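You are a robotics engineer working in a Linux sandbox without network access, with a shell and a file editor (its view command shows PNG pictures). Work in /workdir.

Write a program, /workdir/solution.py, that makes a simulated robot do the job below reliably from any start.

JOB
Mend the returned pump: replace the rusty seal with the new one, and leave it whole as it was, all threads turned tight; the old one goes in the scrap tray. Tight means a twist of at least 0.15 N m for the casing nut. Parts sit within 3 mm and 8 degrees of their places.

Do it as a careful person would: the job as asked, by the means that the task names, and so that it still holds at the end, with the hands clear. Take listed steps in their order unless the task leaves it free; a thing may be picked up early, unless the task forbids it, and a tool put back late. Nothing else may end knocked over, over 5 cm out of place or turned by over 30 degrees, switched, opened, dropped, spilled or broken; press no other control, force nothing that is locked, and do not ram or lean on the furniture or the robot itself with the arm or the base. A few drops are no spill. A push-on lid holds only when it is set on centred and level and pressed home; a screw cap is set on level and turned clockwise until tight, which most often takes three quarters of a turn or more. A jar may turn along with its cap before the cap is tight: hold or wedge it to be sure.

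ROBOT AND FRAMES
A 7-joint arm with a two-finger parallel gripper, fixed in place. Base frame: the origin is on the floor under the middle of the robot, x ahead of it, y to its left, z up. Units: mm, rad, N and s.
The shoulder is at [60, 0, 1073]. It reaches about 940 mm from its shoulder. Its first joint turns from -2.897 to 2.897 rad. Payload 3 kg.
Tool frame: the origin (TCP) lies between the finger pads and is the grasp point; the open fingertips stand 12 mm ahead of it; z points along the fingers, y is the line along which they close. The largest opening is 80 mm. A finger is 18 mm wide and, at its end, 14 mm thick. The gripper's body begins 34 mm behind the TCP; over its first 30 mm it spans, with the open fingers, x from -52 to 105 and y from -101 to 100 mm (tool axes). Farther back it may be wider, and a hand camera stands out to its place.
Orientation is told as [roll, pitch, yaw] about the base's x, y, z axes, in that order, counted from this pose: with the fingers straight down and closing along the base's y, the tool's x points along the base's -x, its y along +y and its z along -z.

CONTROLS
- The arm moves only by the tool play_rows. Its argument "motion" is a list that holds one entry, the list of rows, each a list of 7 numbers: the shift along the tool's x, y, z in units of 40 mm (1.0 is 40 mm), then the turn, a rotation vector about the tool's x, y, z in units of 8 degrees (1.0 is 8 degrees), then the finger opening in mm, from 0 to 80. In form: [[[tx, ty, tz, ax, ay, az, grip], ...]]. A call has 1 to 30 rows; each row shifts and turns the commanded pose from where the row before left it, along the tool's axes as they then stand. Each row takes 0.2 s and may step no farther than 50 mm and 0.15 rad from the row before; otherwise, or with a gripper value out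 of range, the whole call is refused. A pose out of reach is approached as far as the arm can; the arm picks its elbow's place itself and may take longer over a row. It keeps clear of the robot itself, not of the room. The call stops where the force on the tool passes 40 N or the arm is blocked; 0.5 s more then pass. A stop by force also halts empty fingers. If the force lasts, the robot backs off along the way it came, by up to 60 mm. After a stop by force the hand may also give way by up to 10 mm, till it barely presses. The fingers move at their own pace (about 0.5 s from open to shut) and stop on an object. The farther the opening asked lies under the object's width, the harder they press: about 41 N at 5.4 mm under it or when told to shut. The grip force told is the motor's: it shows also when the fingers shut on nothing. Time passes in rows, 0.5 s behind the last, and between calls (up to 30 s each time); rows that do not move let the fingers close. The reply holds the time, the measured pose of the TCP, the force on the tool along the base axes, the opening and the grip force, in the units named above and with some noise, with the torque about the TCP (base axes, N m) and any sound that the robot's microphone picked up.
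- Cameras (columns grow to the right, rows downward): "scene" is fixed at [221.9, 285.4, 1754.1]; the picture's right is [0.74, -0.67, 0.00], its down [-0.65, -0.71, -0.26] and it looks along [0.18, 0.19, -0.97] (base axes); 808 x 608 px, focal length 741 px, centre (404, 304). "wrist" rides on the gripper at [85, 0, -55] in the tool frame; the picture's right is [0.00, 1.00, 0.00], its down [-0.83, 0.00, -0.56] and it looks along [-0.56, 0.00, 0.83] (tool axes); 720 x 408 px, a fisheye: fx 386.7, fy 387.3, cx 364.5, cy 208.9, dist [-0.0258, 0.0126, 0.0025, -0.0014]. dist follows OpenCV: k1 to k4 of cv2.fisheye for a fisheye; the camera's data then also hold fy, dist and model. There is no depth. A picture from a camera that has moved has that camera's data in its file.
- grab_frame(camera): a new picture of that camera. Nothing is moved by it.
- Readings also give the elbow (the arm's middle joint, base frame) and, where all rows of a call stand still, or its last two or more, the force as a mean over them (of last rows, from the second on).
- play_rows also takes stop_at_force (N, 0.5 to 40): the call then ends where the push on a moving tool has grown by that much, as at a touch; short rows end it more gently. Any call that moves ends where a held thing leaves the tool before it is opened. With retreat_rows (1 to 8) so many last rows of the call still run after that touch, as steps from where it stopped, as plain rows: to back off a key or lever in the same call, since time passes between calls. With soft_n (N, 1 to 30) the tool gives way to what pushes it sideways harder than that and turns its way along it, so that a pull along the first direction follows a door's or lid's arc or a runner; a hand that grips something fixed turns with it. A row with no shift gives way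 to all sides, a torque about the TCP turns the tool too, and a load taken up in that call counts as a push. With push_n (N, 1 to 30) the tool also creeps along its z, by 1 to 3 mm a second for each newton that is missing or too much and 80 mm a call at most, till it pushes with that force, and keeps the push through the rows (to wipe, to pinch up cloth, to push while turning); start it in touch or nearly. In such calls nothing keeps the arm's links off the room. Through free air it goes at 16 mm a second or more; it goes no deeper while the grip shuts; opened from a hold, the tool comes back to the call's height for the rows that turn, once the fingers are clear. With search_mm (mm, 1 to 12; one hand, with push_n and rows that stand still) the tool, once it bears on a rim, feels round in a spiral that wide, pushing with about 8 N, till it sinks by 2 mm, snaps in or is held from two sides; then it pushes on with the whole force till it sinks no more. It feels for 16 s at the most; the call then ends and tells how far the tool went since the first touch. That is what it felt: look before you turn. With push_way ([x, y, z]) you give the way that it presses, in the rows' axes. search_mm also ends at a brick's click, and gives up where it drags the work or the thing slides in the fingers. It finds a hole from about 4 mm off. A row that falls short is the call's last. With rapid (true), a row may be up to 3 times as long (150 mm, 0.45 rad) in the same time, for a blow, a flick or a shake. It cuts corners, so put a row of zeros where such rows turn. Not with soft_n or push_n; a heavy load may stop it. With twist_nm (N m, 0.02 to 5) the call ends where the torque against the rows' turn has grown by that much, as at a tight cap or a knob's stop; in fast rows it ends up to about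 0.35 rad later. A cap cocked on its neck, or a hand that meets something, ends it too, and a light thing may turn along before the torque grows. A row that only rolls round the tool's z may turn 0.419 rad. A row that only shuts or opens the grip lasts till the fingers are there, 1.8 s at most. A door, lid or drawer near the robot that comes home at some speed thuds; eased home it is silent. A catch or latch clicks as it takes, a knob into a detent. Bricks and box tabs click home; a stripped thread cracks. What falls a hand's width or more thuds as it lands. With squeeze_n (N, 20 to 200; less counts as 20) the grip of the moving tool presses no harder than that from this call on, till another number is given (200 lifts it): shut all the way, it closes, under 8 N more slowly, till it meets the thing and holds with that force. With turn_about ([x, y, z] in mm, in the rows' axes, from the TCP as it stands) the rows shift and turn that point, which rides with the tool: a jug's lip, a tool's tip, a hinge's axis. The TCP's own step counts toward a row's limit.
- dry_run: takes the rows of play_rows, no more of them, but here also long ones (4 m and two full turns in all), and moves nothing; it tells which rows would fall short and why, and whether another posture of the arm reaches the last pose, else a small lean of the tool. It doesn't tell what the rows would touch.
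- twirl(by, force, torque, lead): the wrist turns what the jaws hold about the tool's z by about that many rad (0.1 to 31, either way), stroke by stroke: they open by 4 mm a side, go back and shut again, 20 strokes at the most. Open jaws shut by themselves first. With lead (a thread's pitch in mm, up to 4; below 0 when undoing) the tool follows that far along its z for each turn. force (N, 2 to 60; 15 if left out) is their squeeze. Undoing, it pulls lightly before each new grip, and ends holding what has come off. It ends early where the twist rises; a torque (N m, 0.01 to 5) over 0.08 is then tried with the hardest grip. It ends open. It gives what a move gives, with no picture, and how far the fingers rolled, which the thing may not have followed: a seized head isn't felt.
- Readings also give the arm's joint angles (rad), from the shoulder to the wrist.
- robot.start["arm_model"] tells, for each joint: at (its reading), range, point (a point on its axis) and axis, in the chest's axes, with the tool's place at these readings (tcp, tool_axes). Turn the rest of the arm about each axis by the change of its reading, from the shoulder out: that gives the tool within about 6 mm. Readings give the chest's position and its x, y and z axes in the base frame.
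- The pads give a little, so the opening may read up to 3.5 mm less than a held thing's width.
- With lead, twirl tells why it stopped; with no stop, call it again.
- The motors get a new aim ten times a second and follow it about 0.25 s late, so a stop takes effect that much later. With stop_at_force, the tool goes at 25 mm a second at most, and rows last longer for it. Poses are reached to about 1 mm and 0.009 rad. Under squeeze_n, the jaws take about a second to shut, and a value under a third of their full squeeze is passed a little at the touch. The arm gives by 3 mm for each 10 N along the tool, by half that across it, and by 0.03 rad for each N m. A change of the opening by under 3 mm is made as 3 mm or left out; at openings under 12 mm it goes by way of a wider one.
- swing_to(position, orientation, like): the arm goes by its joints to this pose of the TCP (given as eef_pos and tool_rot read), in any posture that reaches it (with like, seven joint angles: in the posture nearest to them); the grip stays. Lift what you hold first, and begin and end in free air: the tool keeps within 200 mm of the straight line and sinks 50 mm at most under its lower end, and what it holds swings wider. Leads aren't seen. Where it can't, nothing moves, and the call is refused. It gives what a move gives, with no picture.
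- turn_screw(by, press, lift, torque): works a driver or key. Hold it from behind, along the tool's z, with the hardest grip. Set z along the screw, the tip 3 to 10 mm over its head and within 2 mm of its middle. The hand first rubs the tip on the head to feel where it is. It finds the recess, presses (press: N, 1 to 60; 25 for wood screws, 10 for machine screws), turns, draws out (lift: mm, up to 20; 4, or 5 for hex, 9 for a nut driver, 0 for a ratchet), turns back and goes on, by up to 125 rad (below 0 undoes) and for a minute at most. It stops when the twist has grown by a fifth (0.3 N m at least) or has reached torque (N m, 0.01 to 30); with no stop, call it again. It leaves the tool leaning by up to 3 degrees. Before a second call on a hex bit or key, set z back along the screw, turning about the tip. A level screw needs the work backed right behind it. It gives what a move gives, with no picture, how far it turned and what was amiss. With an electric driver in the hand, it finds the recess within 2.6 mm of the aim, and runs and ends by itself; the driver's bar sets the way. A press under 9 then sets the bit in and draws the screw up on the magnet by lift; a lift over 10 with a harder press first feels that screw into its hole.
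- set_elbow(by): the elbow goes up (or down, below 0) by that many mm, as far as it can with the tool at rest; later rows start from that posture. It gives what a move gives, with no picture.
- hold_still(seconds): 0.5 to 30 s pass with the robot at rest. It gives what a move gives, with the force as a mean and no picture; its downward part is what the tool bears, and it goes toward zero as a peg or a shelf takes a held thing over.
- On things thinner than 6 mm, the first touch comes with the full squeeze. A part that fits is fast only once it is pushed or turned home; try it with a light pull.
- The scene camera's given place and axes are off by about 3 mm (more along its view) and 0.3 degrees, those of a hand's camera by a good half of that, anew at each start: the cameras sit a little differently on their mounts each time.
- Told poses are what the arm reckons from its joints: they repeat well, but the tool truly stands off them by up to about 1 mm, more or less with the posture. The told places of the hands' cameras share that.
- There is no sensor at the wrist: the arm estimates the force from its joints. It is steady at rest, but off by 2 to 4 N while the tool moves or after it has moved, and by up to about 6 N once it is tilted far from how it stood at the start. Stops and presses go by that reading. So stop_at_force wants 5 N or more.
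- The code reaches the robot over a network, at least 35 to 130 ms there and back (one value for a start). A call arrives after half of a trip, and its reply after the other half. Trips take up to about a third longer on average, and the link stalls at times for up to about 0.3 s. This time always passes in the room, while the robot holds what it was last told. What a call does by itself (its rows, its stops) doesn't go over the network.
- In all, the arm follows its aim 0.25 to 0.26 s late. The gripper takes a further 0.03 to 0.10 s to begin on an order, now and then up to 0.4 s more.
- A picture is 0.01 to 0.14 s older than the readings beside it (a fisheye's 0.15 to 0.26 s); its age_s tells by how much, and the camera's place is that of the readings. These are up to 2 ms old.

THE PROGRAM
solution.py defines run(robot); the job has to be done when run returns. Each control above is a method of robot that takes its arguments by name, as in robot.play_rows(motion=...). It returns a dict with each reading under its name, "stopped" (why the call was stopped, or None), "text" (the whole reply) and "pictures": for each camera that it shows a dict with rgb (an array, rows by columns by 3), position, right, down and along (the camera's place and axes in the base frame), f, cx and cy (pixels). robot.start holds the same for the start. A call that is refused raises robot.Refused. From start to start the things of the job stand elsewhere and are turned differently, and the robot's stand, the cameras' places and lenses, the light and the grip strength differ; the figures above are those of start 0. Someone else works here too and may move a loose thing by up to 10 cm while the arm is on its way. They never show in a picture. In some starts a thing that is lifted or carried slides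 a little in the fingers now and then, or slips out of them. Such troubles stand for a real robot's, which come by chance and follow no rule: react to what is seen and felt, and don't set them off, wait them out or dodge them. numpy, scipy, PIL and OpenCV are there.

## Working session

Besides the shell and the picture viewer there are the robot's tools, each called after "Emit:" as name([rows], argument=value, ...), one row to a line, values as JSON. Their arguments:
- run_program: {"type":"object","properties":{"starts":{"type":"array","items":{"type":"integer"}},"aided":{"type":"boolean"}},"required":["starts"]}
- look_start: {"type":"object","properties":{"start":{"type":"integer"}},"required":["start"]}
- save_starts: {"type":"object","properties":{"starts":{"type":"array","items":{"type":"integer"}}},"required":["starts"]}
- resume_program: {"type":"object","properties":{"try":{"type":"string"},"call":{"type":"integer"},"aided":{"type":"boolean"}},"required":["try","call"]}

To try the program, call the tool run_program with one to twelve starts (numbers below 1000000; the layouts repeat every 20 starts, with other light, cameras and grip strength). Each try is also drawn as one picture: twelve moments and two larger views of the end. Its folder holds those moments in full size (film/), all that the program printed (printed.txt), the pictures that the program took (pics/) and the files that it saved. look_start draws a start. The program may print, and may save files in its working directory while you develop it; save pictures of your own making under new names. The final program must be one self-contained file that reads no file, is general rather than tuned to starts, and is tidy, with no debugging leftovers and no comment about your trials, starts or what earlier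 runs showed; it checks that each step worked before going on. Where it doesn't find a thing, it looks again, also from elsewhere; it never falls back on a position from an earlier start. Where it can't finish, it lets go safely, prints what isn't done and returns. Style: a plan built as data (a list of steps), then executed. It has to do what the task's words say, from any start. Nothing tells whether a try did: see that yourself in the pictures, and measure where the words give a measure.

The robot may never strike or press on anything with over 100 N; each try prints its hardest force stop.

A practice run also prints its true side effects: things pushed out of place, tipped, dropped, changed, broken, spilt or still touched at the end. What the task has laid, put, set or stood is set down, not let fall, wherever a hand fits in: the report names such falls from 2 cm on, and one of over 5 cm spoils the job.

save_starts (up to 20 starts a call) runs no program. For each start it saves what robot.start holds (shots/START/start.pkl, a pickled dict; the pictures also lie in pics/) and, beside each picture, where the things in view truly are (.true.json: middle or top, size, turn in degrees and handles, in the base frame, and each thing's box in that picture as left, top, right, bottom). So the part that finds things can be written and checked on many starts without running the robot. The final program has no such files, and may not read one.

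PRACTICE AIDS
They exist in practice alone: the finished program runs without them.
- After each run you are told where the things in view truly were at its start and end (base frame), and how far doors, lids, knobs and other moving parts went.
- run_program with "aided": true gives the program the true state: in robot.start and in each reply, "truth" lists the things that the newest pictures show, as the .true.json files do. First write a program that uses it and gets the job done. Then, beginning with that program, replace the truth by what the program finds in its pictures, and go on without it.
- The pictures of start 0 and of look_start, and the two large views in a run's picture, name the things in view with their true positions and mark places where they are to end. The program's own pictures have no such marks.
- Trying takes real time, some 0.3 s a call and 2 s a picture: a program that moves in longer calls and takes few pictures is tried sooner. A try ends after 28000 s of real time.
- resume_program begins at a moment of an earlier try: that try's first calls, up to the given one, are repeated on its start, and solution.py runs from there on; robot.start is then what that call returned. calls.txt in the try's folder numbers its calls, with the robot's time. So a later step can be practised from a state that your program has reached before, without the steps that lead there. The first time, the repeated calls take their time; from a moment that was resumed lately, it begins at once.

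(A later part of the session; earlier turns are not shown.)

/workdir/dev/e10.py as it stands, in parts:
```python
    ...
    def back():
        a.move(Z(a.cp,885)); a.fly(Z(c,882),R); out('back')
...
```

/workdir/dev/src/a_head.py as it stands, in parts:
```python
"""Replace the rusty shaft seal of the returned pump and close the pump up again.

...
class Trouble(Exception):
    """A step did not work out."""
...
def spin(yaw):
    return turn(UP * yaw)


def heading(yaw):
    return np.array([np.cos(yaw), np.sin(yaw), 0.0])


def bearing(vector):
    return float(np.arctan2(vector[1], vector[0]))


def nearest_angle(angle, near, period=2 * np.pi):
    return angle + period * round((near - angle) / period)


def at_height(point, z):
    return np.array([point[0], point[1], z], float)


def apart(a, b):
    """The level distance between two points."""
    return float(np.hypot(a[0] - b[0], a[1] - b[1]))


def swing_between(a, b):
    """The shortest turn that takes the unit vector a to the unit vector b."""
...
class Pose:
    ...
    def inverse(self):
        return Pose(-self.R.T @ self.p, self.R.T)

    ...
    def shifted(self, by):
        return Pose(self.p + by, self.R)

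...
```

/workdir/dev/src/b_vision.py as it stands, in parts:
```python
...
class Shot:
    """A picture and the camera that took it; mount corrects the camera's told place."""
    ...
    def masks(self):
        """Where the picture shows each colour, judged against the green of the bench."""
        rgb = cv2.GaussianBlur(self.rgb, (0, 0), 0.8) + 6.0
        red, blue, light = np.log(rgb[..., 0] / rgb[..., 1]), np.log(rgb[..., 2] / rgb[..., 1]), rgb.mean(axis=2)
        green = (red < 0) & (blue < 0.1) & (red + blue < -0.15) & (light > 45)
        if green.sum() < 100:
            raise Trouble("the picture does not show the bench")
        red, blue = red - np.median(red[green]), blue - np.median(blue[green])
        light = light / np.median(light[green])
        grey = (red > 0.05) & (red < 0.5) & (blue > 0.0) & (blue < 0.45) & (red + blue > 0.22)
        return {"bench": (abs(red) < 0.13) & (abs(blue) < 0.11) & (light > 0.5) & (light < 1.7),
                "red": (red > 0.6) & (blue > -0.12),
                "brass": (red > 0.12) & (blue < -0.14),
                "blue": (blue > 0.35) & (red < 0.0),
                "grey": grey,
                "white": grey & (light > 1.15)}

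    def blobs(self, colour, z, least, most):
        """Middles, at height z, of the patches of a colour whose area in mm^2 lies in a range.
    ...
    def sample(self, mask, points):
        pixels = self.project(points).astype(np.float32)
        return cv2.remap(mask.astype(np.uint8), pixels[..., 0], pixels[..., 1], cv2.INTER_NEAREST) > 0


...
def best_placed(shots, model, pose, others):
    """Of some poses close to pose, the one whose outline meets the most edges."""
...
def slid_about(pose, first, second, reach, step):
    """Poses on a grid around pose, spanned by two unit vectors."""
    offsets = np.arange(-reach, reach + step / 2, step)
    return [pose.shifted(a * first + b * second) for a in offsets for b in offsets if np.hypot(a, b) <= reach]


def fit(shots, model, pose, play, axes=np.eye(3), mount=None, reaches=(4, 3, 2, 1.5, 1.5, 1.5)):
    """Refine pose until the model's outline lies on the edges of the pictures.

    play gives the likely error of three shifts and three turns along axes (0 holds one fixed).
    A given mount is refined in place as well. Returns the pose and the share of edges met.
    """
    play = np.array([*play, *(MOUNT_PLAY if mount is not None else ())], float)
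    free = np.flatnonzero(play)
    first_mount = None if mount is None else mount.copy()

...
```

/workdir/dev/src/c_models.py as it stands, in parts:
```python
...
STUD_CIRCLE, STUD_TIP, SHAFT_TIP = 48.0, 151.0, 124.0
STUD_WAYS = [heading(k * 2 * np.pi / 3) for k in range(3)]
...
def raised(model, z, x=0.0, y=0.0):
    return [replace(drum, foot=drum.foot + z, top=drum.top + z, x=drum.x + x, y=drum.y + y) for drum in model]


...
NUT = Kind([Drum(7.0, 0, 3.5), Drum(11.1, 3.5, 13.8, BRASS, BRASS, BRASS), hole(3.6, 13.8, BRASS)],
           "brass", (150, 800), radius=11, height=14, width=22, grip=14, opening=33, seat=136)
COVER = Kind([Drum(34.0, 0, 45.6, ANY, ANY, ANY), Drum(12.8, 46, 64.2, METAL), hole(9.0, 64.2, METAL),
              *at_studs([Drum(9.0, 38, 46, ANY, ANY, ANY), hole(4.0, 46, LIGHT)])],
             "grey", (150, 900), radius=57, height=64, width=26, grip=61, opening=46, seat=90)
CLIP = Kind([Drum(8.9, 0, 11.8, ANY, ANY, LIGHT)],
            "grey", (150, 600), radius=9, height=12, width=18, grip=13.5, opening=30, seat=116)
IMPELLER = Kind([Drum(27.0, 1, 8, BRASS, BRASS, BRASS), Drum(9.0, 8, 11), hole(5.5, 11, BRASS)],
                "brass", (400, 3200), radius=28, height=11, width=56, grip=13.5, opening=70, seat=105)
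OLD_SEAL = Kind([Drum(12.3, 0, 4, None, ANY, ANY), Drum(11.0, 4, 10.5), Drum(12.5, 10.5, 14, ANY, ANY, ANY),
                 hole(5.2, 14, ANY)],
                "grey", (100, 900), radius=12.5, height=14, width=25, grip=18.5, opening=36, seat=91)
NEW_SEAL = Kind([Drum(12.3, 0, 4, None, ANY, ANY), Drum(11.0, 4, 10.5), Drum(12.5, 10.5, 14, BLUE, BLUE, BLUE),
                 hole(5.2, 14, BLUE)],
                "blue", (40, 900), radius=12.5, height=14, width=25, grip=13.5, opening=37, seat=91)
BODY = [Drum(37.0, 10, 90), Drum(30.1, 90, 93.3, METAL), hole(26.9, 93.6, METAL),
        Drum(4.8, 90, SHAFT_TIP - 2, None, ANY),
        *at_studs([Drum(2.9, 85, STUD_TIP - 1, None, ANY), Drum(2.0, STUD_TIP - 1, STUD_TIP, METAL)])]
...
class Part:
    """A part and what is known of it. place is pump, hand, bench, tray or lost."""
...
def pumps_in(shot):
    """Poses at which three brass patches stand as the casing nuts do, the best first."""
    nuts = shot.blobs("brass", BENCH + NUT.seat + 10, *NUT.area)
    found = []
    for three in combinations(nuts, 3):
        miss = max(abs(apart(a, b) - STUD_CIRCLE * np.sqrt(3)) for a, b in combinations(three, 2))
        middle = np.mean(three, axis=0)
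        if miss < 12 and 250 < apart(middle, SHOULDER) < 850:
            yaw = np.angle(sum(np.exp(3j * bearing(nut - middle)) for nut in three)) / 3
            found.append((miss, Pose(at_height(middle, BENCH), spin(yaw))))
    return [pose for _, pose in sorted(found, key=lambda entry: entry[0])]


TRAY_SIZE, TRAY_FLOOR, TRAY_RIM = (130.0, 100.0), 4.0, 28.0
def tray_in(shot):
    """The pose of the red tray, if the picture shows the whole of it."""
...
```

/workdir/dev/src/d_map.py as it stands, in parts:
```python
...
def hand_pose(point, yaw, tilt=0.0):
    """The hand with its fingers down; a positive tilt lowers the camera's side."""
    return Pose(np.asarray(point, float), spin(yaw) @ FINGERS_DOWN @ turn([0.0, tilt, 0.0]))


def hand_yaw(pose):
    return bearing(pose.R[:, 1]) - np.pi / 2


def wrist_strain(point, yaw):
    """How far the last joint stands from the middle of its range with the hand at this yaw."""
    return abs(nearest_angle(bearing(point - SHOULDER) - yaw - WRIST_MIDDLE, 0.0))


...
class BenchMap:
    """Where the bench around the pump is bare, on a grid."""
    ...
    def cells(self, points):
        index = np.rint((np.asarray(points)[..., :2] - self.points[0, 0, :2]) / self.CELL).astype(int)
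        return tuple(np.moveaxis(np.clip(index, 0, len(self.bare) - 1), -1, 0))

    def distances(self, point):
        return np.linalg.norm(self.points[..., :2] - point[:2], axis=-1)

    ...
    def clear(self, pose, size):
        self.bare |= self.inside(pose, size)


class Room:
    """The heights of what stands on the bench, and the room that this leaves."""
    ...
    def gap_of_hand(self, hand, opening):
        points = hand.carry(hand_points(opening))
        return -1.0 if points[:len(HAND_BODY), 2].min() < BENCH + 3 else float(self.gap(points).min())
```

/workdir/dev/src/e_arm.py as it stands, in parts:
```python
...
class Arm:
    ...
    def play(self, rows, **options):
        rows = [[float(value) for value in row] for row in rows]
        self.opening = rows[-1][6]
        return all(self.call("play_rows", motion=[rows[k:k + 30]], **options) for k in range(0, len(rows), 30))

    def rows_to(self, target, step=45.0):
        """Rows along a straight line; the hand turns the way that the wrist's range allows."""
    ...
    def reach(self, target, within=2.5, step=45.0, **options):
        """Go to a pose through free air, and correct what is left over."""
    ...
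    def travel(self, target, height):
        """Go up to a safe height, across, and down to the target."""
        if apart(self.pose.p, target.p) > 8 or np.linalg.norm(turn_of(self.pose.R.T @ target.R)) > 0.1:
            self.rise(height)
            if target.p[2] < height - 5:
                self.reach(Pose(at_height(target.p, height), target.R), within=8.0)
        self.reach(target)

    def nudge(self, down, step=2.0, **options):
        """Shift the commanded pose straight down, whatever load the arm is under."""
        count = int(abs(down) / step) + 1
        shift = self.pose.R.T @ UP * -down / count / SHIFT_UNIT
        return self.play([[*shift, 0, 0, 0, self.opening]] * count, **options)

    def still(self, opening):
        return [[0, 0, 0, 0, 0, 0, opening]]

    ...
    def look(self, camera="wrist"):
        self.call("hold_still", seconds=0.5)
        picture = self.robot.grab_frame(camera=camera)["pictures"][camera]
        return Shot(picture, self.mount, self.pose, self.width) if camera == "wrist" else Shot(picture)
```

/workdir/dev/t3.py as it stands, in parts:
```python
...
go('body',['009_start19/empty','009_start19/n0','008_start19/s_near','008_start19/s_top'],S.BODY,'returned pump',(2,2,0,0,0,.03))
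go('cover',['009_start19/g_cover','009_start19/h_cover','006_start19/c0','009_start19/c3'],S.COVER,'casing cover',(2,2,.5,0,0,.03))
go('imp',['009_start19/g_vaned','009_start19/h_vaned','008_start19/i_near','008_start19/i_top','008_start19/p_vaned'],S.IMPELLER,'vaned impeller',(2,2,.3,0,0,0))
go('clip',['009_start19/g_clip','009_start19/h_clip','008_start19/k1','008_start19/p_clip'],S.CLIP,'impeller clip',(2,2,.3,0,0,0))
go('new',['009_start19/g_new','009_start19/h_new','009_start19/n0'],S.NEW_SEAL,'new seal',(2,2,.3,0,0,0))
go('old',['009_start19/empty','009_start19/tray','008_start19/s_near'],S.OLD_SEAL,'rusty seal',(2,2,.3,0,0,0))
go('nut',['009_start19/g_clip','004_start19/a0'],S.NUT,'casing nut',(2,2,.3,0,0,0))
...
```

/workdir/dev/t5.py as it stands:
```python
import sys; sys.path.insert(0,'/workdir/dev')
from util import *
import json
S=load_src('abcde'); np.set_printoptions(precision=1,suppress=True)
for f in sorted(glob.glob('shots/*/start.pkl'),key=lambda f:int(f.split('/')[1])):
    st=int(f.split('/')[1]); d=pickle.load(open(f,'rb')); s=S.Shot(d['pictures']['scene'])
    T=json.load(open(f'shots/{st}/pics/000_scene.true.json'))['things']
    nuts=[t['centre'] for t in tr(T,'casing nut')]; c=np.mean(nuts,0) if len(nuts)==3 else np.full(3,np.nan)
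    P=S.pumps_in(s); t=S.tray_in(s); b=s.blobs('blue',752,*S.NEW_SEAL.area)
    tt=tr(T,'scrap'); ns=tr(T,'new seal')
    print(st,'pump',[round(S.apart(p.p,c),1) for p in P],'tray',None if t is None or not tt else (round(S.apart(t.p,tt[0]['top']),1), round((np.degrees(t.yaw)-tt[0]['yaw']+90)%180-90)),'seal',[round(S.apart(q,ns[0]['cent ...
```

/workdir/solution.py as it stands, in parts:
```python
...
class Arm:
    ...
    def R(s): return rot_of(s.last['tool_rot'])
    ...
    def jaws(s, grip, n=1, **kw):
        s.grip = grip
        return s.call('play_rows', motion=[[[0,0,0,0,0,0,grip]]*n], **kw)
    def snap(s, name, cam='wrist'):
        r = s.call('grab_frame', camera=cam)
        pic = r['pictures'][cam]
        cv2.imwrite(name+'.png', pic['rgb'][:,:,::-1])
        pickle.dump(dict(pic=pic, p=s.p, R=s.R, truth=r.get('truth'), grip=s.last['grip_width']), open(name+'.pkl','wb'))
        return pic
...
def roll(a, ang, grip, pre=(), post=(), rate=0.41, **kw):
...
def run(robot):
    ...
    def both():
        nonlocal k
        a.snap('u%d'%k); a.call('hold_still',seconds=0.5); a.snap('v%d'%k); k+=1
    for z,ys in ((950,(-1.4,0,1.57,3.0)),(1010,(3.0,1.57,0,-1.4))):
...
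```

View /tmp/m.png

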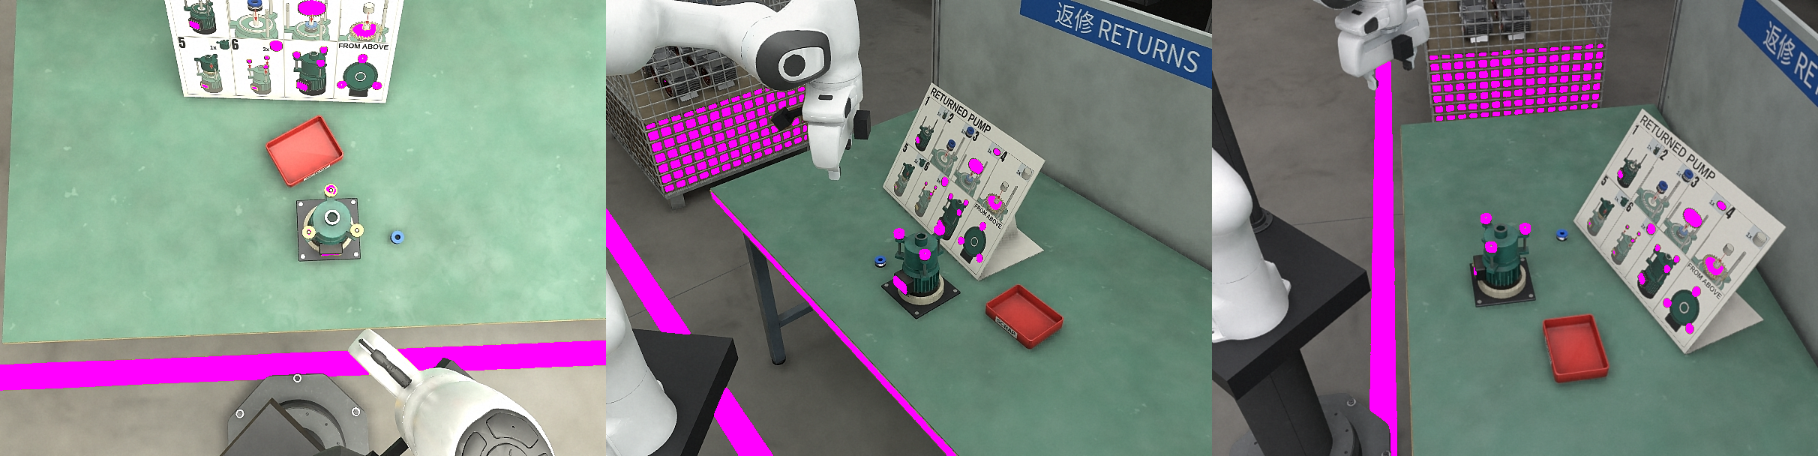

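```bash
cd /workdir; python3 - <<'EOF'
p='dev/src/b_vision.py'; s=open(p).read()
s=s.replace('''        return {"bench":''','''        glaring = (rgb[..., 0] > 240) & (rgb[..., 1] - rgb[..., 2] > 45)
        return {"bench":''')
s=s.replace('''"brass": (red > 0.12) & (blue < -0.14),''','''"brass": (red > 0.12) & (blue < -0.14) | glaring,''')
open(p,'w').write(s)
p='dev/src/c_models.py'; s=open(p).read()
s=s.replace('''        if miss < 12 and 250 < apart(middle, SHOULDER) < 850:
''','''        around = np.array([[at_height(middle, BENCH) + 125 * heading(angle) for angle in np.arange(0, 6.2, 0.2)]])
        if miss < 12 and 250 < apart(middle, SHOULDER) < 850 and shot.sample(shot.masks["bench"], around).mean() > 0.3:
''')
open(p,'w').write(s)
EOF
python3 dev/t5.py | awk '{print $1,$2,$3,$4}' | tr '\n' ';'
cat > dev/src/f_job.py <<'EOF'


# ---------------------------------------------------------------------- job

X, Y = np.eye(3)[:2]
CRUISE, CRUISE_WITH_COVER, OVERLOOK = BENCH + 200, BENCH + 235, BENCH + 330
CAMERA_DOWN = 0.55
FINGERTIP = 12.3
PITCH, THREAD, STROKE = 1.0, 6.0, 4.7
WRIST_HIGH, WRIST_LOW = 1.5, -3.1


class Job:
    """What is known of the bench, and the steps of the repair."""

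    def __init__(self, robot):
        self.robot, self.arm = robot, Arm(robot)
        self.pump = self.tray = self.bench = self.held = None
        self.parts = {part.name: part for part in [
            *(Part(f"nut {k + 1}", NUT, stud=k) for k in range(3)),
            Part("cover", COVER), Part("clip", CLIP), Part("impeller", IMPELLER),
            Part("rusty seal", OLD_SEAL), Part("new seal", NEW_SEAL, "lost")]}

    # ---- looking

    @property
    def level(self):
        return self.pump.p[2]

    @property
    def cruise(self):
        return CRUISE_WITH_COVER if self.held is not None and self.held.kind is COVER else CRUISE

    def placed(self, place):
        return [part for part in self.parts.values() if part.place == place]

    def room(self, without=None):
        return Room(self.bench, self.pump, self.tray, [part for part in self.placed("bench") if part is not without])

    def stud_yaws(self, offset=0.0):
        """Hand yaws that are set by the studs, the easiest for the wrist first."""
        yaws = [self.pump.yaw + bearing(way) + offset for way in STUD_WAYS]
        return sorted(yaws, key=lambda yaw: wrist_strain(self.pump.p, yaw + 0.5))

    def overlook(self, point, yaw, height=OVERLOOK):
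        """A picture from straight above a point."""
        self.arm.travel(hand_pose(at_height(point, height) + 40 * heading(yaw), yaw, CAMERA_DOWN), height)
        return self.arm.look()

    def pump_model(self):
        model = list(BODY)
        for part in self.placed("pump"):
            model += raised(part.kind.model, part.kind.seat, *part.seat(Pose(np.zeros(3))).p[:2])
        return model

    def measure_pump(self, *shots):
        pose, met = fit(shots, self.pump_model(), self.pump, (1.5, 1.5, 0, 0, 0, 0.03), reaches=(6, 4, 3, 2, 1.5, 1.5))
        if met < 0.25:
            turned = [Pose(self.pump.p, spin(yaw) @ self.pump.R) for yaw in np.arange(-0.3, 0.31, 0.02)]
            pose = best_placed(shots, self.pump_model(), self.pump,
                               [other for pose in turned for other in slid_about(pose, X, Y, 4, 1)])
            pose, met = fit(shots, self.pump_model(), pose, (1.5, 1.5, 0, 0, 0, 0.03))
            if met < 0.25:
                raise Trouble("the pump does not look as it should")
        self.pump = pose

    def look_at_pump(self, yaw, over=None):
        self.arm.travel(hand_pose(at_height(self.pump.p if over is None else over, self.cruise), yaw), self.cruise)
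        self.measure_pump(self.arm.look())

    def sight_pump(self):
        """Candidates for the pump from one picture after another."""
        yield from pumps_in(Shot(self.robot.start["pictures"]["scene"]))
        for sweep in (0.0, 0.6, 1.1, -0.6):
            yield from pumps_in(self.overlook(SHOULDER + 480 * heading(sweep), sweep, BENCH + 450))
            yield from pumps_in(self.arm.look("scene"))

    def survey(self):
        """Find the pump, set the hand's camera right on it, and map the bench."""
        for sighting in self.sight_pump():
            ahead = bearing(sighting.p - SHOULDER)
            shots = [self.overlook(sighting.p, ahead)]
            near = [pose for pose in pumps_in(shots[0]) if apart(pose.p, sighting.p) < 60]
            if near:
                break
        else:
            raise Trouble("the pump is nowhere to be seen")
        self.pump, model = near[0], self.pump_model()
        shots += [self.overlook(self.pump.p + 110 * heading(ahead + way), ahead + yaw)
                  for way, yaw in ((1.6, -1.4), (3.1, 0.0), (-1.6, 1.6))]
        self.bench = BenchMap(self.pump.p)
        for shot in shots:
            self.bench.add(shot)
        self.bench.add(Shot(self.robot.start["pictures"]["scene"]))
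        close = []
        for yaw, aside, height in ((2.9, 0, 210), (1.5, 60, 225), (1.5, -60, 225), (0.0, 0, 210), (-1.5, 0, 210)):
            point = at_height(self.pump.p, BENCH + height) + aside * heading(ahead + yaw + np.pi / 2)
            self.arm.travel(hand_pose(point, ahead + yaw), CRUISE)
            close.append(self.arm.look())
        pose = best_placed(close, model, self.pump, slid_about(self.pump, X, Y, 6, 1))
        self.pump, met = fit(close + shots, model, pose, (3, 3, 2, 0, 0, 0.05), mount=self.arm.mount,
                             reaches=(9, 7, 5, 4, 3, 2, 1.5, 1.5, 1.5))
        if met < 0.35:
            raise Trouble("the pump's outline does not fit the pictures")
        self.find_tray(shots)
        self.bench.clear(self.tray, np.add(TRAY_SIZE, 30))
        self.find(self.parts["new seal"], shots)

    def lookouts(self, near, shots=()):
        """Pictures of the bench, from near a point at first and then from all around the pump."""
        yield from shots
        ahead = bearing(self.pump.p - SHOULDER)
        if near is not None:
            for yaw in (0.0, 1.5):
                yield self.overlook(near, bearing(near - SHOULDER) + yaw)
        for way, yaw in ((1.6, 0.0), (3.1, 1.5), (-1.6, 0.0), (-1.6, -1.4), (3.1, 0.0), (1.6, 1.5)):
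            yield self.overlook(self.pump.p + 190 * heading(ahead + way), ahead + yaw)
            yield self.arm.look("scene")

    def find_tray(self, shots=()):
        for shot in self.lookouts(None if self.tray is None else self.tray.p, shots):
            tray = tray_in(shot)
            if tray is not None and apart(tray.p, self.pump.p) < 480:
                self.tray = tray
                return
        raise Trouble("the scrap tray is nowhere to be seen")

    def find(self, part, shots=()):
        """Search the bench for a part and take a close look at it."""
        kind, tried = part.kind, []
        last = self.pump.p if part.pose is None else part.pose.p
        for shot in self.lookouts(None if part.pose is None else last, shots):
            spots = shot.blobs(kind.colour, self.level + kind.height * (1.0 if kind is COVER else 0.7), *kind.area)
            taken = [other.pose.p for other in self.placed("bench") if other is not part]
            for spot in sorted(spots, key=lambda spot: apart(spot, last)):
                if all(apart(spot, other) > 15 for other in taken + tried) and self.on_bare_bench(spot, shot):
                    tried.append(spot)
                    part.pose = Pose(at_height(spot, self.level), np.eye(3) if part.pose is None else part.pose.R)
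                    if self.examine(part):
                        return
        part.place = "lost"
        raise Trouble(f"the {part.name} is nowhere to be seen")

    def on_bare_bench(self, spot, shot):
        sight = np.linspace(spot, shot.origin, 200)
        before_pump = (np.linalg.norm(sight[:, :2] - self.pump.p[:2], axis=1) < 62) & (sight[:, 2] < BENCH + 155)
        return (not before_pump.any() and self.room().from_edge[self.bench.cells(spot)] > 0
                and apart(spot, SHOULDER) < 880)

    def grasp_for(self, part):
        """The hand pose with the least lean and enough room at which to take a part from the bench."""
        kind, room = part.kind, self.room(without=part)
        point = part.pose.p + min(kind.grip, 13.5 if kind is not COVER else kind.grip) * UP
        if kind is COVER:
            yaws = [part.pose.yaw + bearing(way) for way in STUD_WAYS]
        else:
            yaws = self.stud_yaws(np.pi)[0] + np.arange(24) * np.pi / 12
        options = []
        for (index, yaw), tilt in product(enumerate(yaws), (0.0, 0.2, -0.2, 0.35, -0.35, -0.5)):
            if wrist_strain(point, yaw) < WRIST_EASY:
                hand = hand_pose(point + 7 * abs(tilt) * UP, yaw, tilt)
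                gap = room.gap_of_hand(hand, kind.opening)
                if gap > 4:
                    options.append((min(gap, 22) - 70 * abs(tilt) - 0.05 * index, hand))
        if not options:
            raise Trouble(f"there is no room for the hand at the {part.name}")
        return max(options, key=lambda option: option[0])[1]

    def examine(self, part):
        """Measure a part from just above the place where it should be; tells whether it is there."""
        kind, hand = part.kind, self.grasp_for(part)
        self.arm.jaws(kind.opening)
        self.arm.travel(hand.shifted(-60 * hand.axis), self.cruise)
        shots = [self.arm.look()]
        pose = best_placed(shots, kind.model, part.pose, slid_about(part.pose, X, Y, 14, 0.7))
        pose, met = fit(shots, kind.model, pose, (2, 2, 0.3, 0, 0, 0.1 * (kind is COVER)))
        if met < 0.3:
            return False
        part.place, part.pose = "bench", pose
        return True

    def measure_held(self, shot):
        """Where the held part sits in the hand."""
        part, hand = self.held, shot.hand
        model, pose = part.kind.model, hand @ part.pose
        pose = best_placed([shot], model, pose, slid_about(pose, hand.R[:, 0], hand.axis, 4, 0.4))
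        pose, met = fit([shot], model, pose, (1.5, 1, 0.5, 0, 0.01, 0.03 * (part.kind is COVER)), hand.R)
        if met < 0.15:
            raise Trouble(f"the {part.name} has shifted in the fingers")
        part.pose = hand.inverse() @ pose
        shot.in_front = (model, pose)

    # ---- taking and setting down

    def take(self, part, pose):
        self.arm.grip(part.kind.width)
        self.held, part.place, part.pose = part, "hand", self.arm.pose.inverse() @ pose

    def release(self, place):
        part, self.held = self.held, None
        part.place, part.pose = place, self.arm.pose @ part.pose
        self.arm.jaws(part.kind.opening)

    def come_down(self, target, gaps):
        """Approach from above in stages, each of which takes out the error left by the one before."""
        for gap in gaps:
            if not self.arm.go(target.shifted(gap * UP), step=12.0, stop_at_force=10):
                if self.arm.pose.p[2] > target.p[2] + gap + 1.5:
                    raise Trouble("the hand touched something on its way down")

    def pick_up(self, part):
        if part.place != "bench" or not self.examine(part):
            self.find(part)
        hand = self.grasp_for(part)
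        self.come_down(hand, (22, 7, 0))
        self.take(part, part.pose)
        self.arm.reach(self.arm.pose.shifted(25 * UP), within=5.0)

    def hand_for(self, pose, yaw):
        """The hand pose, at about this yaw, that gives the held part a pose."""
        held = self.held.pose
        if self.held.kind is COVER:
            return pose @ held.inverse()
        upright = hand_pose(pose.p, yaw).R
        frame = swing_between(upright @ held.axis, pose.axis) @ upright
        return Pose(pose.p - frame @ held.p, frame)

    def free_spot(self, part):
        """A place on the bench near the pump that leaves room around the part and around its neighbours."""
        kind, room, points = part.kind, self.room(without=part), self.bench.points
        from_pump, from_shoulder = self.bench.distances(self.pump.p), self.bench.distances(SHOULDER)
        lack = (np.maximum(kind.radius + 45 - room.gap(points), 0) + np.maximum(kind.radius + 80 - room.from_edge, 0)
                + np.maximum(kind.radius + 135 - from_pump, 0) + np.maximum(abs(from_shoulder - 560) - 170, 0))
        for other in self.placed("bench"):
            if COVER in (kind, other.kind):
                lack += np.maximum(140 - self.bench.distances(other.pose.p), 0)
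        cost = from_pump + 8 * lack
        return at_height(points[np.unravel_index(cost.argmin(), cost.shape)], self.level)

    def set_down(self, spot, place="bench"):
        part, room = self.held, self.room()
        turned = self.arm.pose @ part.pose
        start = hand_yaw(self.arm.pose)
        options = []
        for change in np.arange(-12, 12) * np.pi / 12:
            hand = self.hand_for(Pose(spot, spin(turned.yaw + change)), start + change)
            if wrist_strain(spot, start + change) < WRIST_EASY:
                options.append((min(room.gap_of_hand(hand, part.kind.opening), 22) - abs(change), hand))
        hand = max(options, key=lambda option: option[0])[1]
        self.arm.travel(hand.shifted(40 * UP), self.cruise)
        self.come_down(hand, (10,))
        for _ in range(3):
            self.arm.go(hand.shifted(-3 * UP), step=2.0, stop_at_force=6)
            if self.arm.pose.p[2] < hand.p[2] + 2.0:
                break
        else:
            raise Trouble(f"something is in the way under the {part.name}")
        self.release(place)
        part.pose = Pose(at_height(part.pose.p, spot[2]), spin(part.pose.yaw))
        self.arm.reach(self.arm.pose.shifted((part.kind.height + 20) * UP), within=8.0)

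    def park(self, part):
        if part.place == "hand":
            self.set_down(self.free_spot(part))
        elif part.place == "lost":
            self.find(part)

    def scrap(self, part):
        if part.place != "hand":
            self.pick_up(part)
        self.arm.rise(self.cruise)
        self.find_tray()
        self.set_down(at_height(self.tray.p, self.level + TRAY_FLOOR), "tray")

    # ---- parts on the pump's axis

    def pull_off(self, part):
        if part.place != "pump":
            return
        kind, arm = part.kind, self.arm
        yaw = self.stud_yaws(0.0 if kind is COVER else np.pi)[0]
        arm.jaws(kind.opening)
        self.look_at_pump(yaw)
        seat = part.seat(self.pump)
        yaw = nearest_angle(self.pump.yaw, yaw, np.pi / 3)
        hand = hand_pose(seat.p + kind.grip * UP, yaw)
        arm.reach(at_least(hand, self.level + STUD_TIP + 22))
        self.come_down(hand, (18, 6, 0))
        self.take(part, seat)
        arm.nudge(-14.0, step=2.0)
        if not arm.go(Pose(at_height(hand.p, self.cruise), hand.R), step=10.0):
            raise Trouble(f"the {part.name} does not come off")

    def line_up(self, part, yaw, entry):
        """Bring the held part over its seat, entry mm above it; returns the hand's pose at the seat."""
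        arm = self.arm
        above = self.hand_for(part.seat(self.pump), yaw)
        arm.travel(Pose(at_height(above.p, self.cruise), above.R), self.cruise)
        arm.reach(at_least(above.shifted((entry + 25) * UP), self.level + STUD_TIP + 30))
        shot = arm.look()
        self.measure_held(shot)
        self.measure_pump(shot)
        hand = self.hand_for(part.seat(self.pump), nearest_angle(self.pump.yaw, yaw, np.pi / 3))
        self.come_down(hand, (entry + 16, entry + 8, entry + 2.5))
        return hand

    def push_to(self, z, force):
        """Push down until the hand is at this height or bears this force; returns what is left to go."""
        arm, idle = self.arm, self.arm.lifting_force
        arm.nudge(arm.pose.p[2] - z, step=2.0, stop_at_force=force)
        for _ in range(8):
            left, spare = arm.pose.p[2] - z, force - (arm.lifting_force - idle)
            if left < 0.6 or spare < 3:
                break
            arm.nudge(min(left + GIVE * spare / 2, GIVE * spare), step=1.5)
        left = arm.pose.p[2] - z
        arm.nudge(-GIVE * max(arm.lifting_force - idle, 0.0), step=3.0)
        return left

    def press_home(self, part, force):
        """Press on a fitted part with the fingertips; tells by how much it stands too high."""
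        arm = self.arm
        top = part.seat(self.pump).p + (part.kind.height + FINGERTIP) * UP
        hand = hand_pose(top, hand_yaw(arm.pose))
        arm.reach(hand.shifted(12 * UP))
        arm.jaws(13.0 if part.kind is not CLIP else 4.0)
        arm.go(hand.shifted(6 * UP))
        return self.push_to(top[2] - 1.5, force) - 1.5

    def fit_on_shaft(self, part):
        kind, arm = part.kind, self.arm
        if part.place != "pump":
            if part.place != "hand":
                self.pick_up(part)
            hand = self.line_up(part, self.stud_yaws(np.pi)[0], SHAFT_TIP - kind.seat)
            goal = max(hand.p[2], self.level + STUD_TIP - 42)
            if self.push_to(goal, 8.0 if kind is IMPELLER else 28.0) > 3.0:
                raise Trouble(f"the {part.name} does not go onto the shaft")
            self.release("pump")
        if self.press_home(part, 12.0 if kind is IMPELLER else 30.0) > 1.2:
            raise Trouble(f"the {part.name} is not home")
        arm.rise(self.cruise)

    def fit_cover(self, part):
        if part.place != "hand":
            self.pick_up(part)
        hand = self.line_up(part, self.stud_yaws()[0], STUD_TIP - COVER.seat - 38)
        if self.push_to(hand.p[2] - 1.0, 10.0) > 2.5:
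            raise Trouble("the cover does not go down over the studs")
        self.release("pump")
        self.arm.rise(self.cruise)

    # ---- nuts

    def wind_wrist(self, angle):
        self.arm.play(self.arm.roll(angle - self.arm.wrist, self.arm.opening))

    def stroke(self, point, angle):
        """Centre the open hand on a nut, turn the nut once, let go and turn back."""
        arm = self.arm
        centre = hand_pose(at_height((point + arm.pose.p) / 2, point[2]), hand_yaw(arm.pose))
        rows = (arm.rows_to(centre) + arm.still(SHUT) + arm.roll(angle, SHUT)
                + arm.still(NUT.opening) + arm.roll(-angle, NUT.opening))
        if not arm.play(rows):
            raise Trouble("the hand was stopped while it turned a nut")

    def comes_free(self):
        """Pull lightly at the gripped nut, and leave it lifted if it follows."""
        before = self.arm.pose.p[2]
        self.arm.nudge(-3.0, step=3.5)
        if self.arm.pose.p[2] - before > 1.7:
            return True
        self.arm.nudge(3.0, step=3.5)
        return False

    def unscrew(self, part):
        if part.place != "pump":
            return
        arm = self.arm
        arm.jaws(NUT.opening)
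        self.look_at_pump(bearing(self.pump.p - SHOULDER) - WRIST_HIGH)
        seat = part.seat(self.pump)
        grip = seat.p + NUT.grip * UP
        arm.reach(hand_pose(at_height(grip, self.cruise), hand_yaw(arm.pose)))
        self.wind_wrist(WRIST_HIGH)
        self.come_down(hand_pose(grip, hand_yaw(arm.pose)), (22, 8, 0))
        rise = PITCH * STROKE / (2 * np.pi)
        sure = int(THREAD / rise)
        for count in range(sure):
            self.stroke(grip + (count + 0.5) * rise * UP, -STROKE)
        for _ in range(8):
            arm.go(hand_pose(grip + THREAD * UP, hand_yaw(arm.pose)))
            arm.jaws(SHUT)
            arm.play(arm.roll(-STROKE, SHUT))
            held = arm.pose.inverse() @ seat.shifted(THREAD * UP)
            if self.comes_free():
                self.take(part, arm.pose @ held)
                arm.go(arm.pose.shifted(16 * UP), step=4.0)
                return
            arm.play(arm.still(NUT.opening) + arm.roll(STROKE, NUT.opening))
        raise Trouble(f"{part.name} does not come off")

    def screw_on(self, part):
        arm = self.arm
        if part.place != "hand":
            self.pick_up(part)
        yaw = bearing(self.pump.p - SHOULDER) - WRIST_LOW
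        hand = self.line_up(part, yaw, STUD_TIP - NUT.seat)
        if self.push_to(hand.p[2] + THREAD - 1.0, 6.0) > 2.5:
            raise Trouble(f"{part.name} does not go onto its stud")
        self.release("pump")
        grip = part.seat(self.pump).p + NUT.grip * UP
        self.wind_wrist(WRIST_LOW)
        drop = PITCH * STROKE / (2 * np.pi)
        for count in range(9):
            self.stroke(grip + max(THREAD - (count + 1) * drop, 0.0) * UP, STROKE)
        arm.call("twirl", by=3.0, lead=PITCH, force=30, torque=0.18)
        arm.rise(self.cruise)

    # ---- ends

    def recover(self):
        """After a mishap, note what the hand has lost and get it into free air."""
        arm = self.arm
        if self.held is not None and arm.least_width is None:
            part, self.held = self.held, None
            part.place, part.pose = "lost", Pose(at_height(arm.pose.p, self.level), spin((arm.pose @ part.pose).yaw))
        if self.held is None and arm.opening < arm.width:
            arm.jaws(min(arm.width + 12, 80.0))
        arm.rise(self.cruise)

    def withdraw(self):
        self.arm.rise(OVERLOOK)


def at_least(pose, z):
    return Pose(at_height(pose.p, max(pose.p[2], z)), pose.R)
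EOF
cat > dev/src/g_plan.py <<'EOF'


# --------------------------------------------------------------------- plan

NUTS = ("nut 1", "nut 2", "nut 3")
PLAN = [
    ("survey",),
    *((action, nut) for nut in NUTS for action in ("unscrew", "park")),
    *((action, part) for part in ("cover", "clip", "impeller") for action in ("pull_off", "park")),
    ("pull_off", "rusty seal"),
    ("scrap", "rusty seal"),
    *(("fit_on_shaft", part) for part in ("new seal", "impeller", "clip")),
    ("fit_cover", "cover"),
    *(("screw_on", nut) for nut in NUTS),
    ("withdraw",),
]
ATTEMPTS = 4


def carry_out(job, step):
    """Try a step until it works; tells whether it did."""
    action, *names = step
    for attempt in range(ATTEMPTS):
        try:
            if attempt:
                job.recover()
            getattr(job, action)(*(job.parts[name] for name in names))
            return True
        except (Trouble, job.robot.Refused) as trouble:
            print(f"{' '.join(step)}: {trouble}")
    return False


def run(robot):
    job = Job(robot)
    for index, step in enumerate(PLAN):
        if not carry_out(job, step):
            print("Not done:", "; ".join(" ".join(step) for step in PLAN[index:]))
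            return
    print("The pump has its new seal and is closed tight.")
EOF
cat > dev/wrap.py <<'EOF'


# ===================== development harness (not part of the final program)
import pickle as _pk, time as _time, copy as _copy, traceback as _tb
_LOG = open("log.txt", "w")
_S = dict(n=0, truth=None, shots=[], job=None, t0=_time.time())
_NAMES = {"nut": "casing nut", "cover": "casing cover", "clip": "impeller clip", "impeller": "vaned impeller"}
def _log(*a): _LOG.write(" ".join(str(x) for x in a) + "\n"); _LOG.flush()
def _r(v, d=1): return str(np.round(np.asarray(v, float), d).tolist()).replace(" ", "")
def _tr(names):
    return " ".join(f"{t['name']}:{_r(t['centre'],0)}/y{t['yaw']:.0f}/t{t.get('tilt')}" for t in (_S['truth'] or []) if t['name'] in names).replace(".0", "")
def _tname(part): return _NAMES.get(part.name.split()[0], part.name)
class _Spy:
    def __init__(s, robot): s._r = robot; s.start = robot.start; s.Refused = robot.Refused; _S['truth'] = robot.start.get('truth')
    def __getattr__(s, name):
        def call(**kw):
            r = getattr(s._r, name)(**kw); _S['n'] += 1
            if r.get('truth'): _S['truth'] = r['truth']
            if name == 'grab_frame': return r
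            opts = {k: v for k, v in kw.items() if k != 'motion'}
            extra = [l for l in r['text'].split('\n') if any(w in l for w in ('heard', 'went', 'twist', 'fingers', 'short'))]
            if name != 'hold_still':
                _log(f"  #{_S['n']} {'rows%d' % len(kw['motion'][0]) if 'motion' in kw else name} {opts or ''} t{r['t']} p{_r(r['eef_pos'])} r{_r(r['tool_rot'],3)} F{_r(r['force'])} m{r['moment'][2]} w{r['grip_width']}/{r['grip_force']} q{_r(np.array(r['joint angles'])[[0,2,6]],2)}",
                     ('STOP ' + r['stopped'][:70]) if r['stopped'] else '', extra or '')
            return r
        return call
_look = Arm.look
def _look2(self, camera="wrist"):
    s = _look(self, camera); s.n = _S['n']; job = _S['job']
    _S['shots'].append(dict(n=s.n, camera=camera, meta={k: v for k, v in s.picture.items() if k != 'rgb'}, p=self.pose.p, R=self.pose.R, grip=self.width, truth=_S['truth'], step=_S.get('step'),
        mount=self.mount.copy(), pump=None if job.pump is None else (job.pump.p, job.pump.R), parts={k: (p.place, None if p.pose is None else (p.pose.p, p.pose.R)) for k, p in job.parts.items()}))
    return s
Arm.look = _look2
_fit = fit
def fit(shots, model, pose, play, *a, **k):
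    out, met = _fit(shots, model, pose, play, *a, **k)
    _log(f"  FIT {_tb.extract_stack()[-2].name} pics{[getattr(s,'n',0) for s in shots]} p{_r(out.p,2)} d{_r(out.p-pose.p,2)} yaw{np.degrees(out.yaw):.2f} tilt{np.degrees(out.tilt):.1f} met{met:.2f}", _r(k['mount'], 4) if 'mount' in k else '')
    return out, met
def _trace(name):
    f = getattr(Job, name)
    def g(self, *a, **k):
        part = next((x for x in a if isinstance(x, Part)), self.held)
        try: return f(self, *a, **k)
        finally:
            if part is not None: _log(f" <{name} {part.name} {part.place} {'' if part.pose is None else _r(part.pose.p,2)+' tilt%.1f'%np.degrees(min(part.pose.tilt,np.pi-part.pose.tilt))} | {_tr((_tname(part),'returned pump'))}")
    setattr(Job, name, g)
for _n in ('examine', 'measure_held', 'take', 'release', 'press_home', 'line_up'): _trace(_n)
_carry = carry_out
def carry_out(job, step):
    _S['job'] = job; _S['step'] = step
    _log(f"STEP {step} call {_S['n']} real {_time.time()-_S['t0']:.0f}")
    _S.setdefault('states', {})[_S['n']] = _copy.deepcopy(dict(step=step, pump=job.pump and (job.pump.p, job.pump.R), tray=job.tray and (job.tray.p, job.tray.R), mount=job.arm.mount, opening=job.arm.opening, least=job.arm.least_width,
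        held=job.held and job.held.name, bench=job.bench and (job.bench.points[120, 120], np.packbits(job.bench.bare)), parts={k: (p.place, None if p.pose is None else (p.pose.p, p.pose.R)) for k, p in job.parts.items()}))
    try: return _carry(job, step)
    finally: _pk.dump(dict(shots=_S['shots'], states=_S['states']), open("meta.pkl", "wb"))
_print = print
def print(*a): _log("PRINT", *a); _print(*a)
_run = run
def _restore(job, st):
    job.pump = st['pump'] and Pose(*st['pump']); job.tray = st['tray'] and Pose(*st['tray']); job.arm.mount[:] = st['mount']; job.arm.opening = st['opening']; job.arm.least_width = st['least']
    if st['bench']:
        job.bench = BenchMap(st['bench'][0]); job.bench.bare = np.unpackbits(st['bench'][1]).reshape(job.bench.bare.shape).astype(bool)
    for k, (place, pose) in st['parts'].items(): job.parts[k].place, job.parts[k].pose = place, pose and Pose(*pose)
    job.held = st['held'] and job.parts[st['held']]
def run(robot):
    robot = _Spy(robot)
    try:
        if RESUME is None:
            if LAST is not None: del PLAN[LAST:]
            return _run(robot)
        import base64, zlib
        n, st = _pk.loads(zlib.decompress(base64.b64decode(RESUME))); _S['n'] = n
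        job = Job(robot); _restore(job, st); _S['job'] = job
        if 'experiment' in globals(): return experiment(job)
        for step in PLAN[PLAN.index(st['step']):LAST]:
            if not carry_out(job, step): print("Not done", step); return
    finally:
        _log("END", _S['n'], f"real {_time.time()-_S['t0']:.0f}", _tr(('casing nut', 'casing cover', 'impeller clip', 'vaned impeller', 'new seal', 'rusty seal', 'returned pump', 'scrap tray')))
        _pk.dump(dict(shots=_S['shots'], states=_S.get('states')), open("meta.pkl", "wb"))
EOF
cat > dev/build.py <<'EOF'
"""build.py [final | last=N | resume=runs/X@call | extra=file]"""
import sys, glob, pickle, base64, zlib, ast
o=dict(a.split('=') if '=' in a else (a,1) for a in sys.argv[1:])
src=''.join(open(f).read() for f in sorted(glob.glob('/workdir/dev/src/*.py')))
if 'final' not in o:
    res=None
    if 'resume' in o:
        d,n=o['resume'].split('@'); st=pickle.load(open(f'/workdir/{d}/meta.pkl','rb'))['states']
        res=base64.b64encode(zlib.compress(pickle.dumps((int(n),st[int(n)])))).decode()
    src+=open('/workdir/dev/wrap.py').read()+f"\nRESUME={res!r}\nLAST={o.get('last')}\n"
    if 'extra' in o: src+=open(o['extra']).read()
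ast.parse(src); open('/workdir/solution.py','w').write(src); print(len(src.split('\n')),'lines')
EOF
python3 dev/build.py last=3
```

```text
0 pump [7.4] tray;1 pump [4.4] tray;2 pump [6.9] tray;3 pump [8.3] tray;4 pump [2.0] tray;5 pump [568.8, 587.1,;6 pump [5.0] tray;7 pump [2.8] tray;8 pump [7.9] tray;9 pump [2.9] tray;10 pump [1.1] tray;11 pump [5.8] tray;12 pump [5.4] tray;13 pump [14.1, 494.5,;14 pump [12.7] tray;15 pump [0.8] tray;16 pump [3.5] tray;17 pump [] tray;18 pump [3.6] tray;19 pump [7.5] tray;1231 lines
```

Emit:
run_program(starts=[15,17], aided=true)

```text
start 15: the program ran to its end; ended at 195 s after 102 calls; force stops 0; side effects: none; picture: runs/021_start15/film.png
truly, at the start (base frame, mm): new seal middle [597.0, 331.0, 747.0], turned -11.0 degrees; casing cover middle [531.0, 404.0, 862.0], turned -45.0 degrees; casing nut middle [557.0, 430.0, 883.0], turned -45.0 degrees; casing nut middle [477.0, 409.0, 883.0], turned -45.0 degrees; casing nut middle [536.0, 350.0, 883.0], turned -45.0 degrees; scrap top [742.0, 333.0, 744.0], turned -45.0 degrees; returned pump middle [523.0, 396.0, 818.0], turned -45.0 degrees
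truly, at the end (base frame, mm): new seal middle [640.0, 377.0, 747.0], turned -10.0 degrees; casing cover middle [531.0, 404.0, 862.0], turned -45.0 degrees; casing nut middle [547.0, 252.0, 747.0], turned 64.0 degrees; casing nut middle [477.0, 409.0, 883.0], turned -45.0 degrees; casing nut middle [536.0, 350.0, 883.0], turned -45.0 degrees; scrap top [742.0, 333.0, 744.0], turned -45.0 degrees; returned pump middle [523.0, 396.0, 818.0], turned -45.0 degrees; scrap tray middle [742.0, 333.0, 754.0], turned -45.0 degrees
survey: the hand did not get to its place
The pump has its new seal and is closed tight.

start 17: the program ran to its end; ended at 307 s after 251 calls; force stops 0; side effects: none; picture: runs/021_start17/film.png
truly, at the start (base frame, mm): new seal middle [312.0, 441.0, 747.0], turned -79.0 degrees; casing cover middle [461.0, 404.0, 862.0], turned -45.0 degrees; casing nut middle [486.0, 430.0, 883.0], turned -45.0 degrees; casing nut middle [406.0, 408.0, 883.0], turned -45.0 degrees; casing nut middle [465.0, 350.0, 883.0], turned -45.0 degrees; scrap top [672.0, 332.0, 744.0], turned -45.0 degrees; returned pump middle [453.0, 396.0, 818.0], turned -45.0 degrees; seal change leaflet middle [509.0, 669.0, 873.0], turned -40.0 degrees
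truly, at the end (base frame, mm): new seal middle [312.0, 441.0, 747.0], turned -79.0 degrees; casing cover middle [461.0, 404.0, 862.0], turned -45.0 degrees; casing nut middle [486.0, 430.0, 883.0], turned -45.0 degrees; casing nut middle [406.0, 408.0, 883.0], turned -45.0 degrees; casing nut middle [465.0, 350.0, 883.0], turned -45.0 degrees; scrap top [672.0, 332.0, 744.0], turned -45.0 degrees; seal change leaflet middle [509.0, 669.0, 873.0], turned -40.0 degrees; returned pump middle [453.0, 396.0, 818.0], turned -45.0 degrees
survey: the new seal is nowhere to be seen
survey: the new seal is nowhere to be seen
survey: the new seal is nowhere to be seen
survey: the new seal is nowhere to be seen
Not done: survey; unscrew nut 1; park nut 1
```

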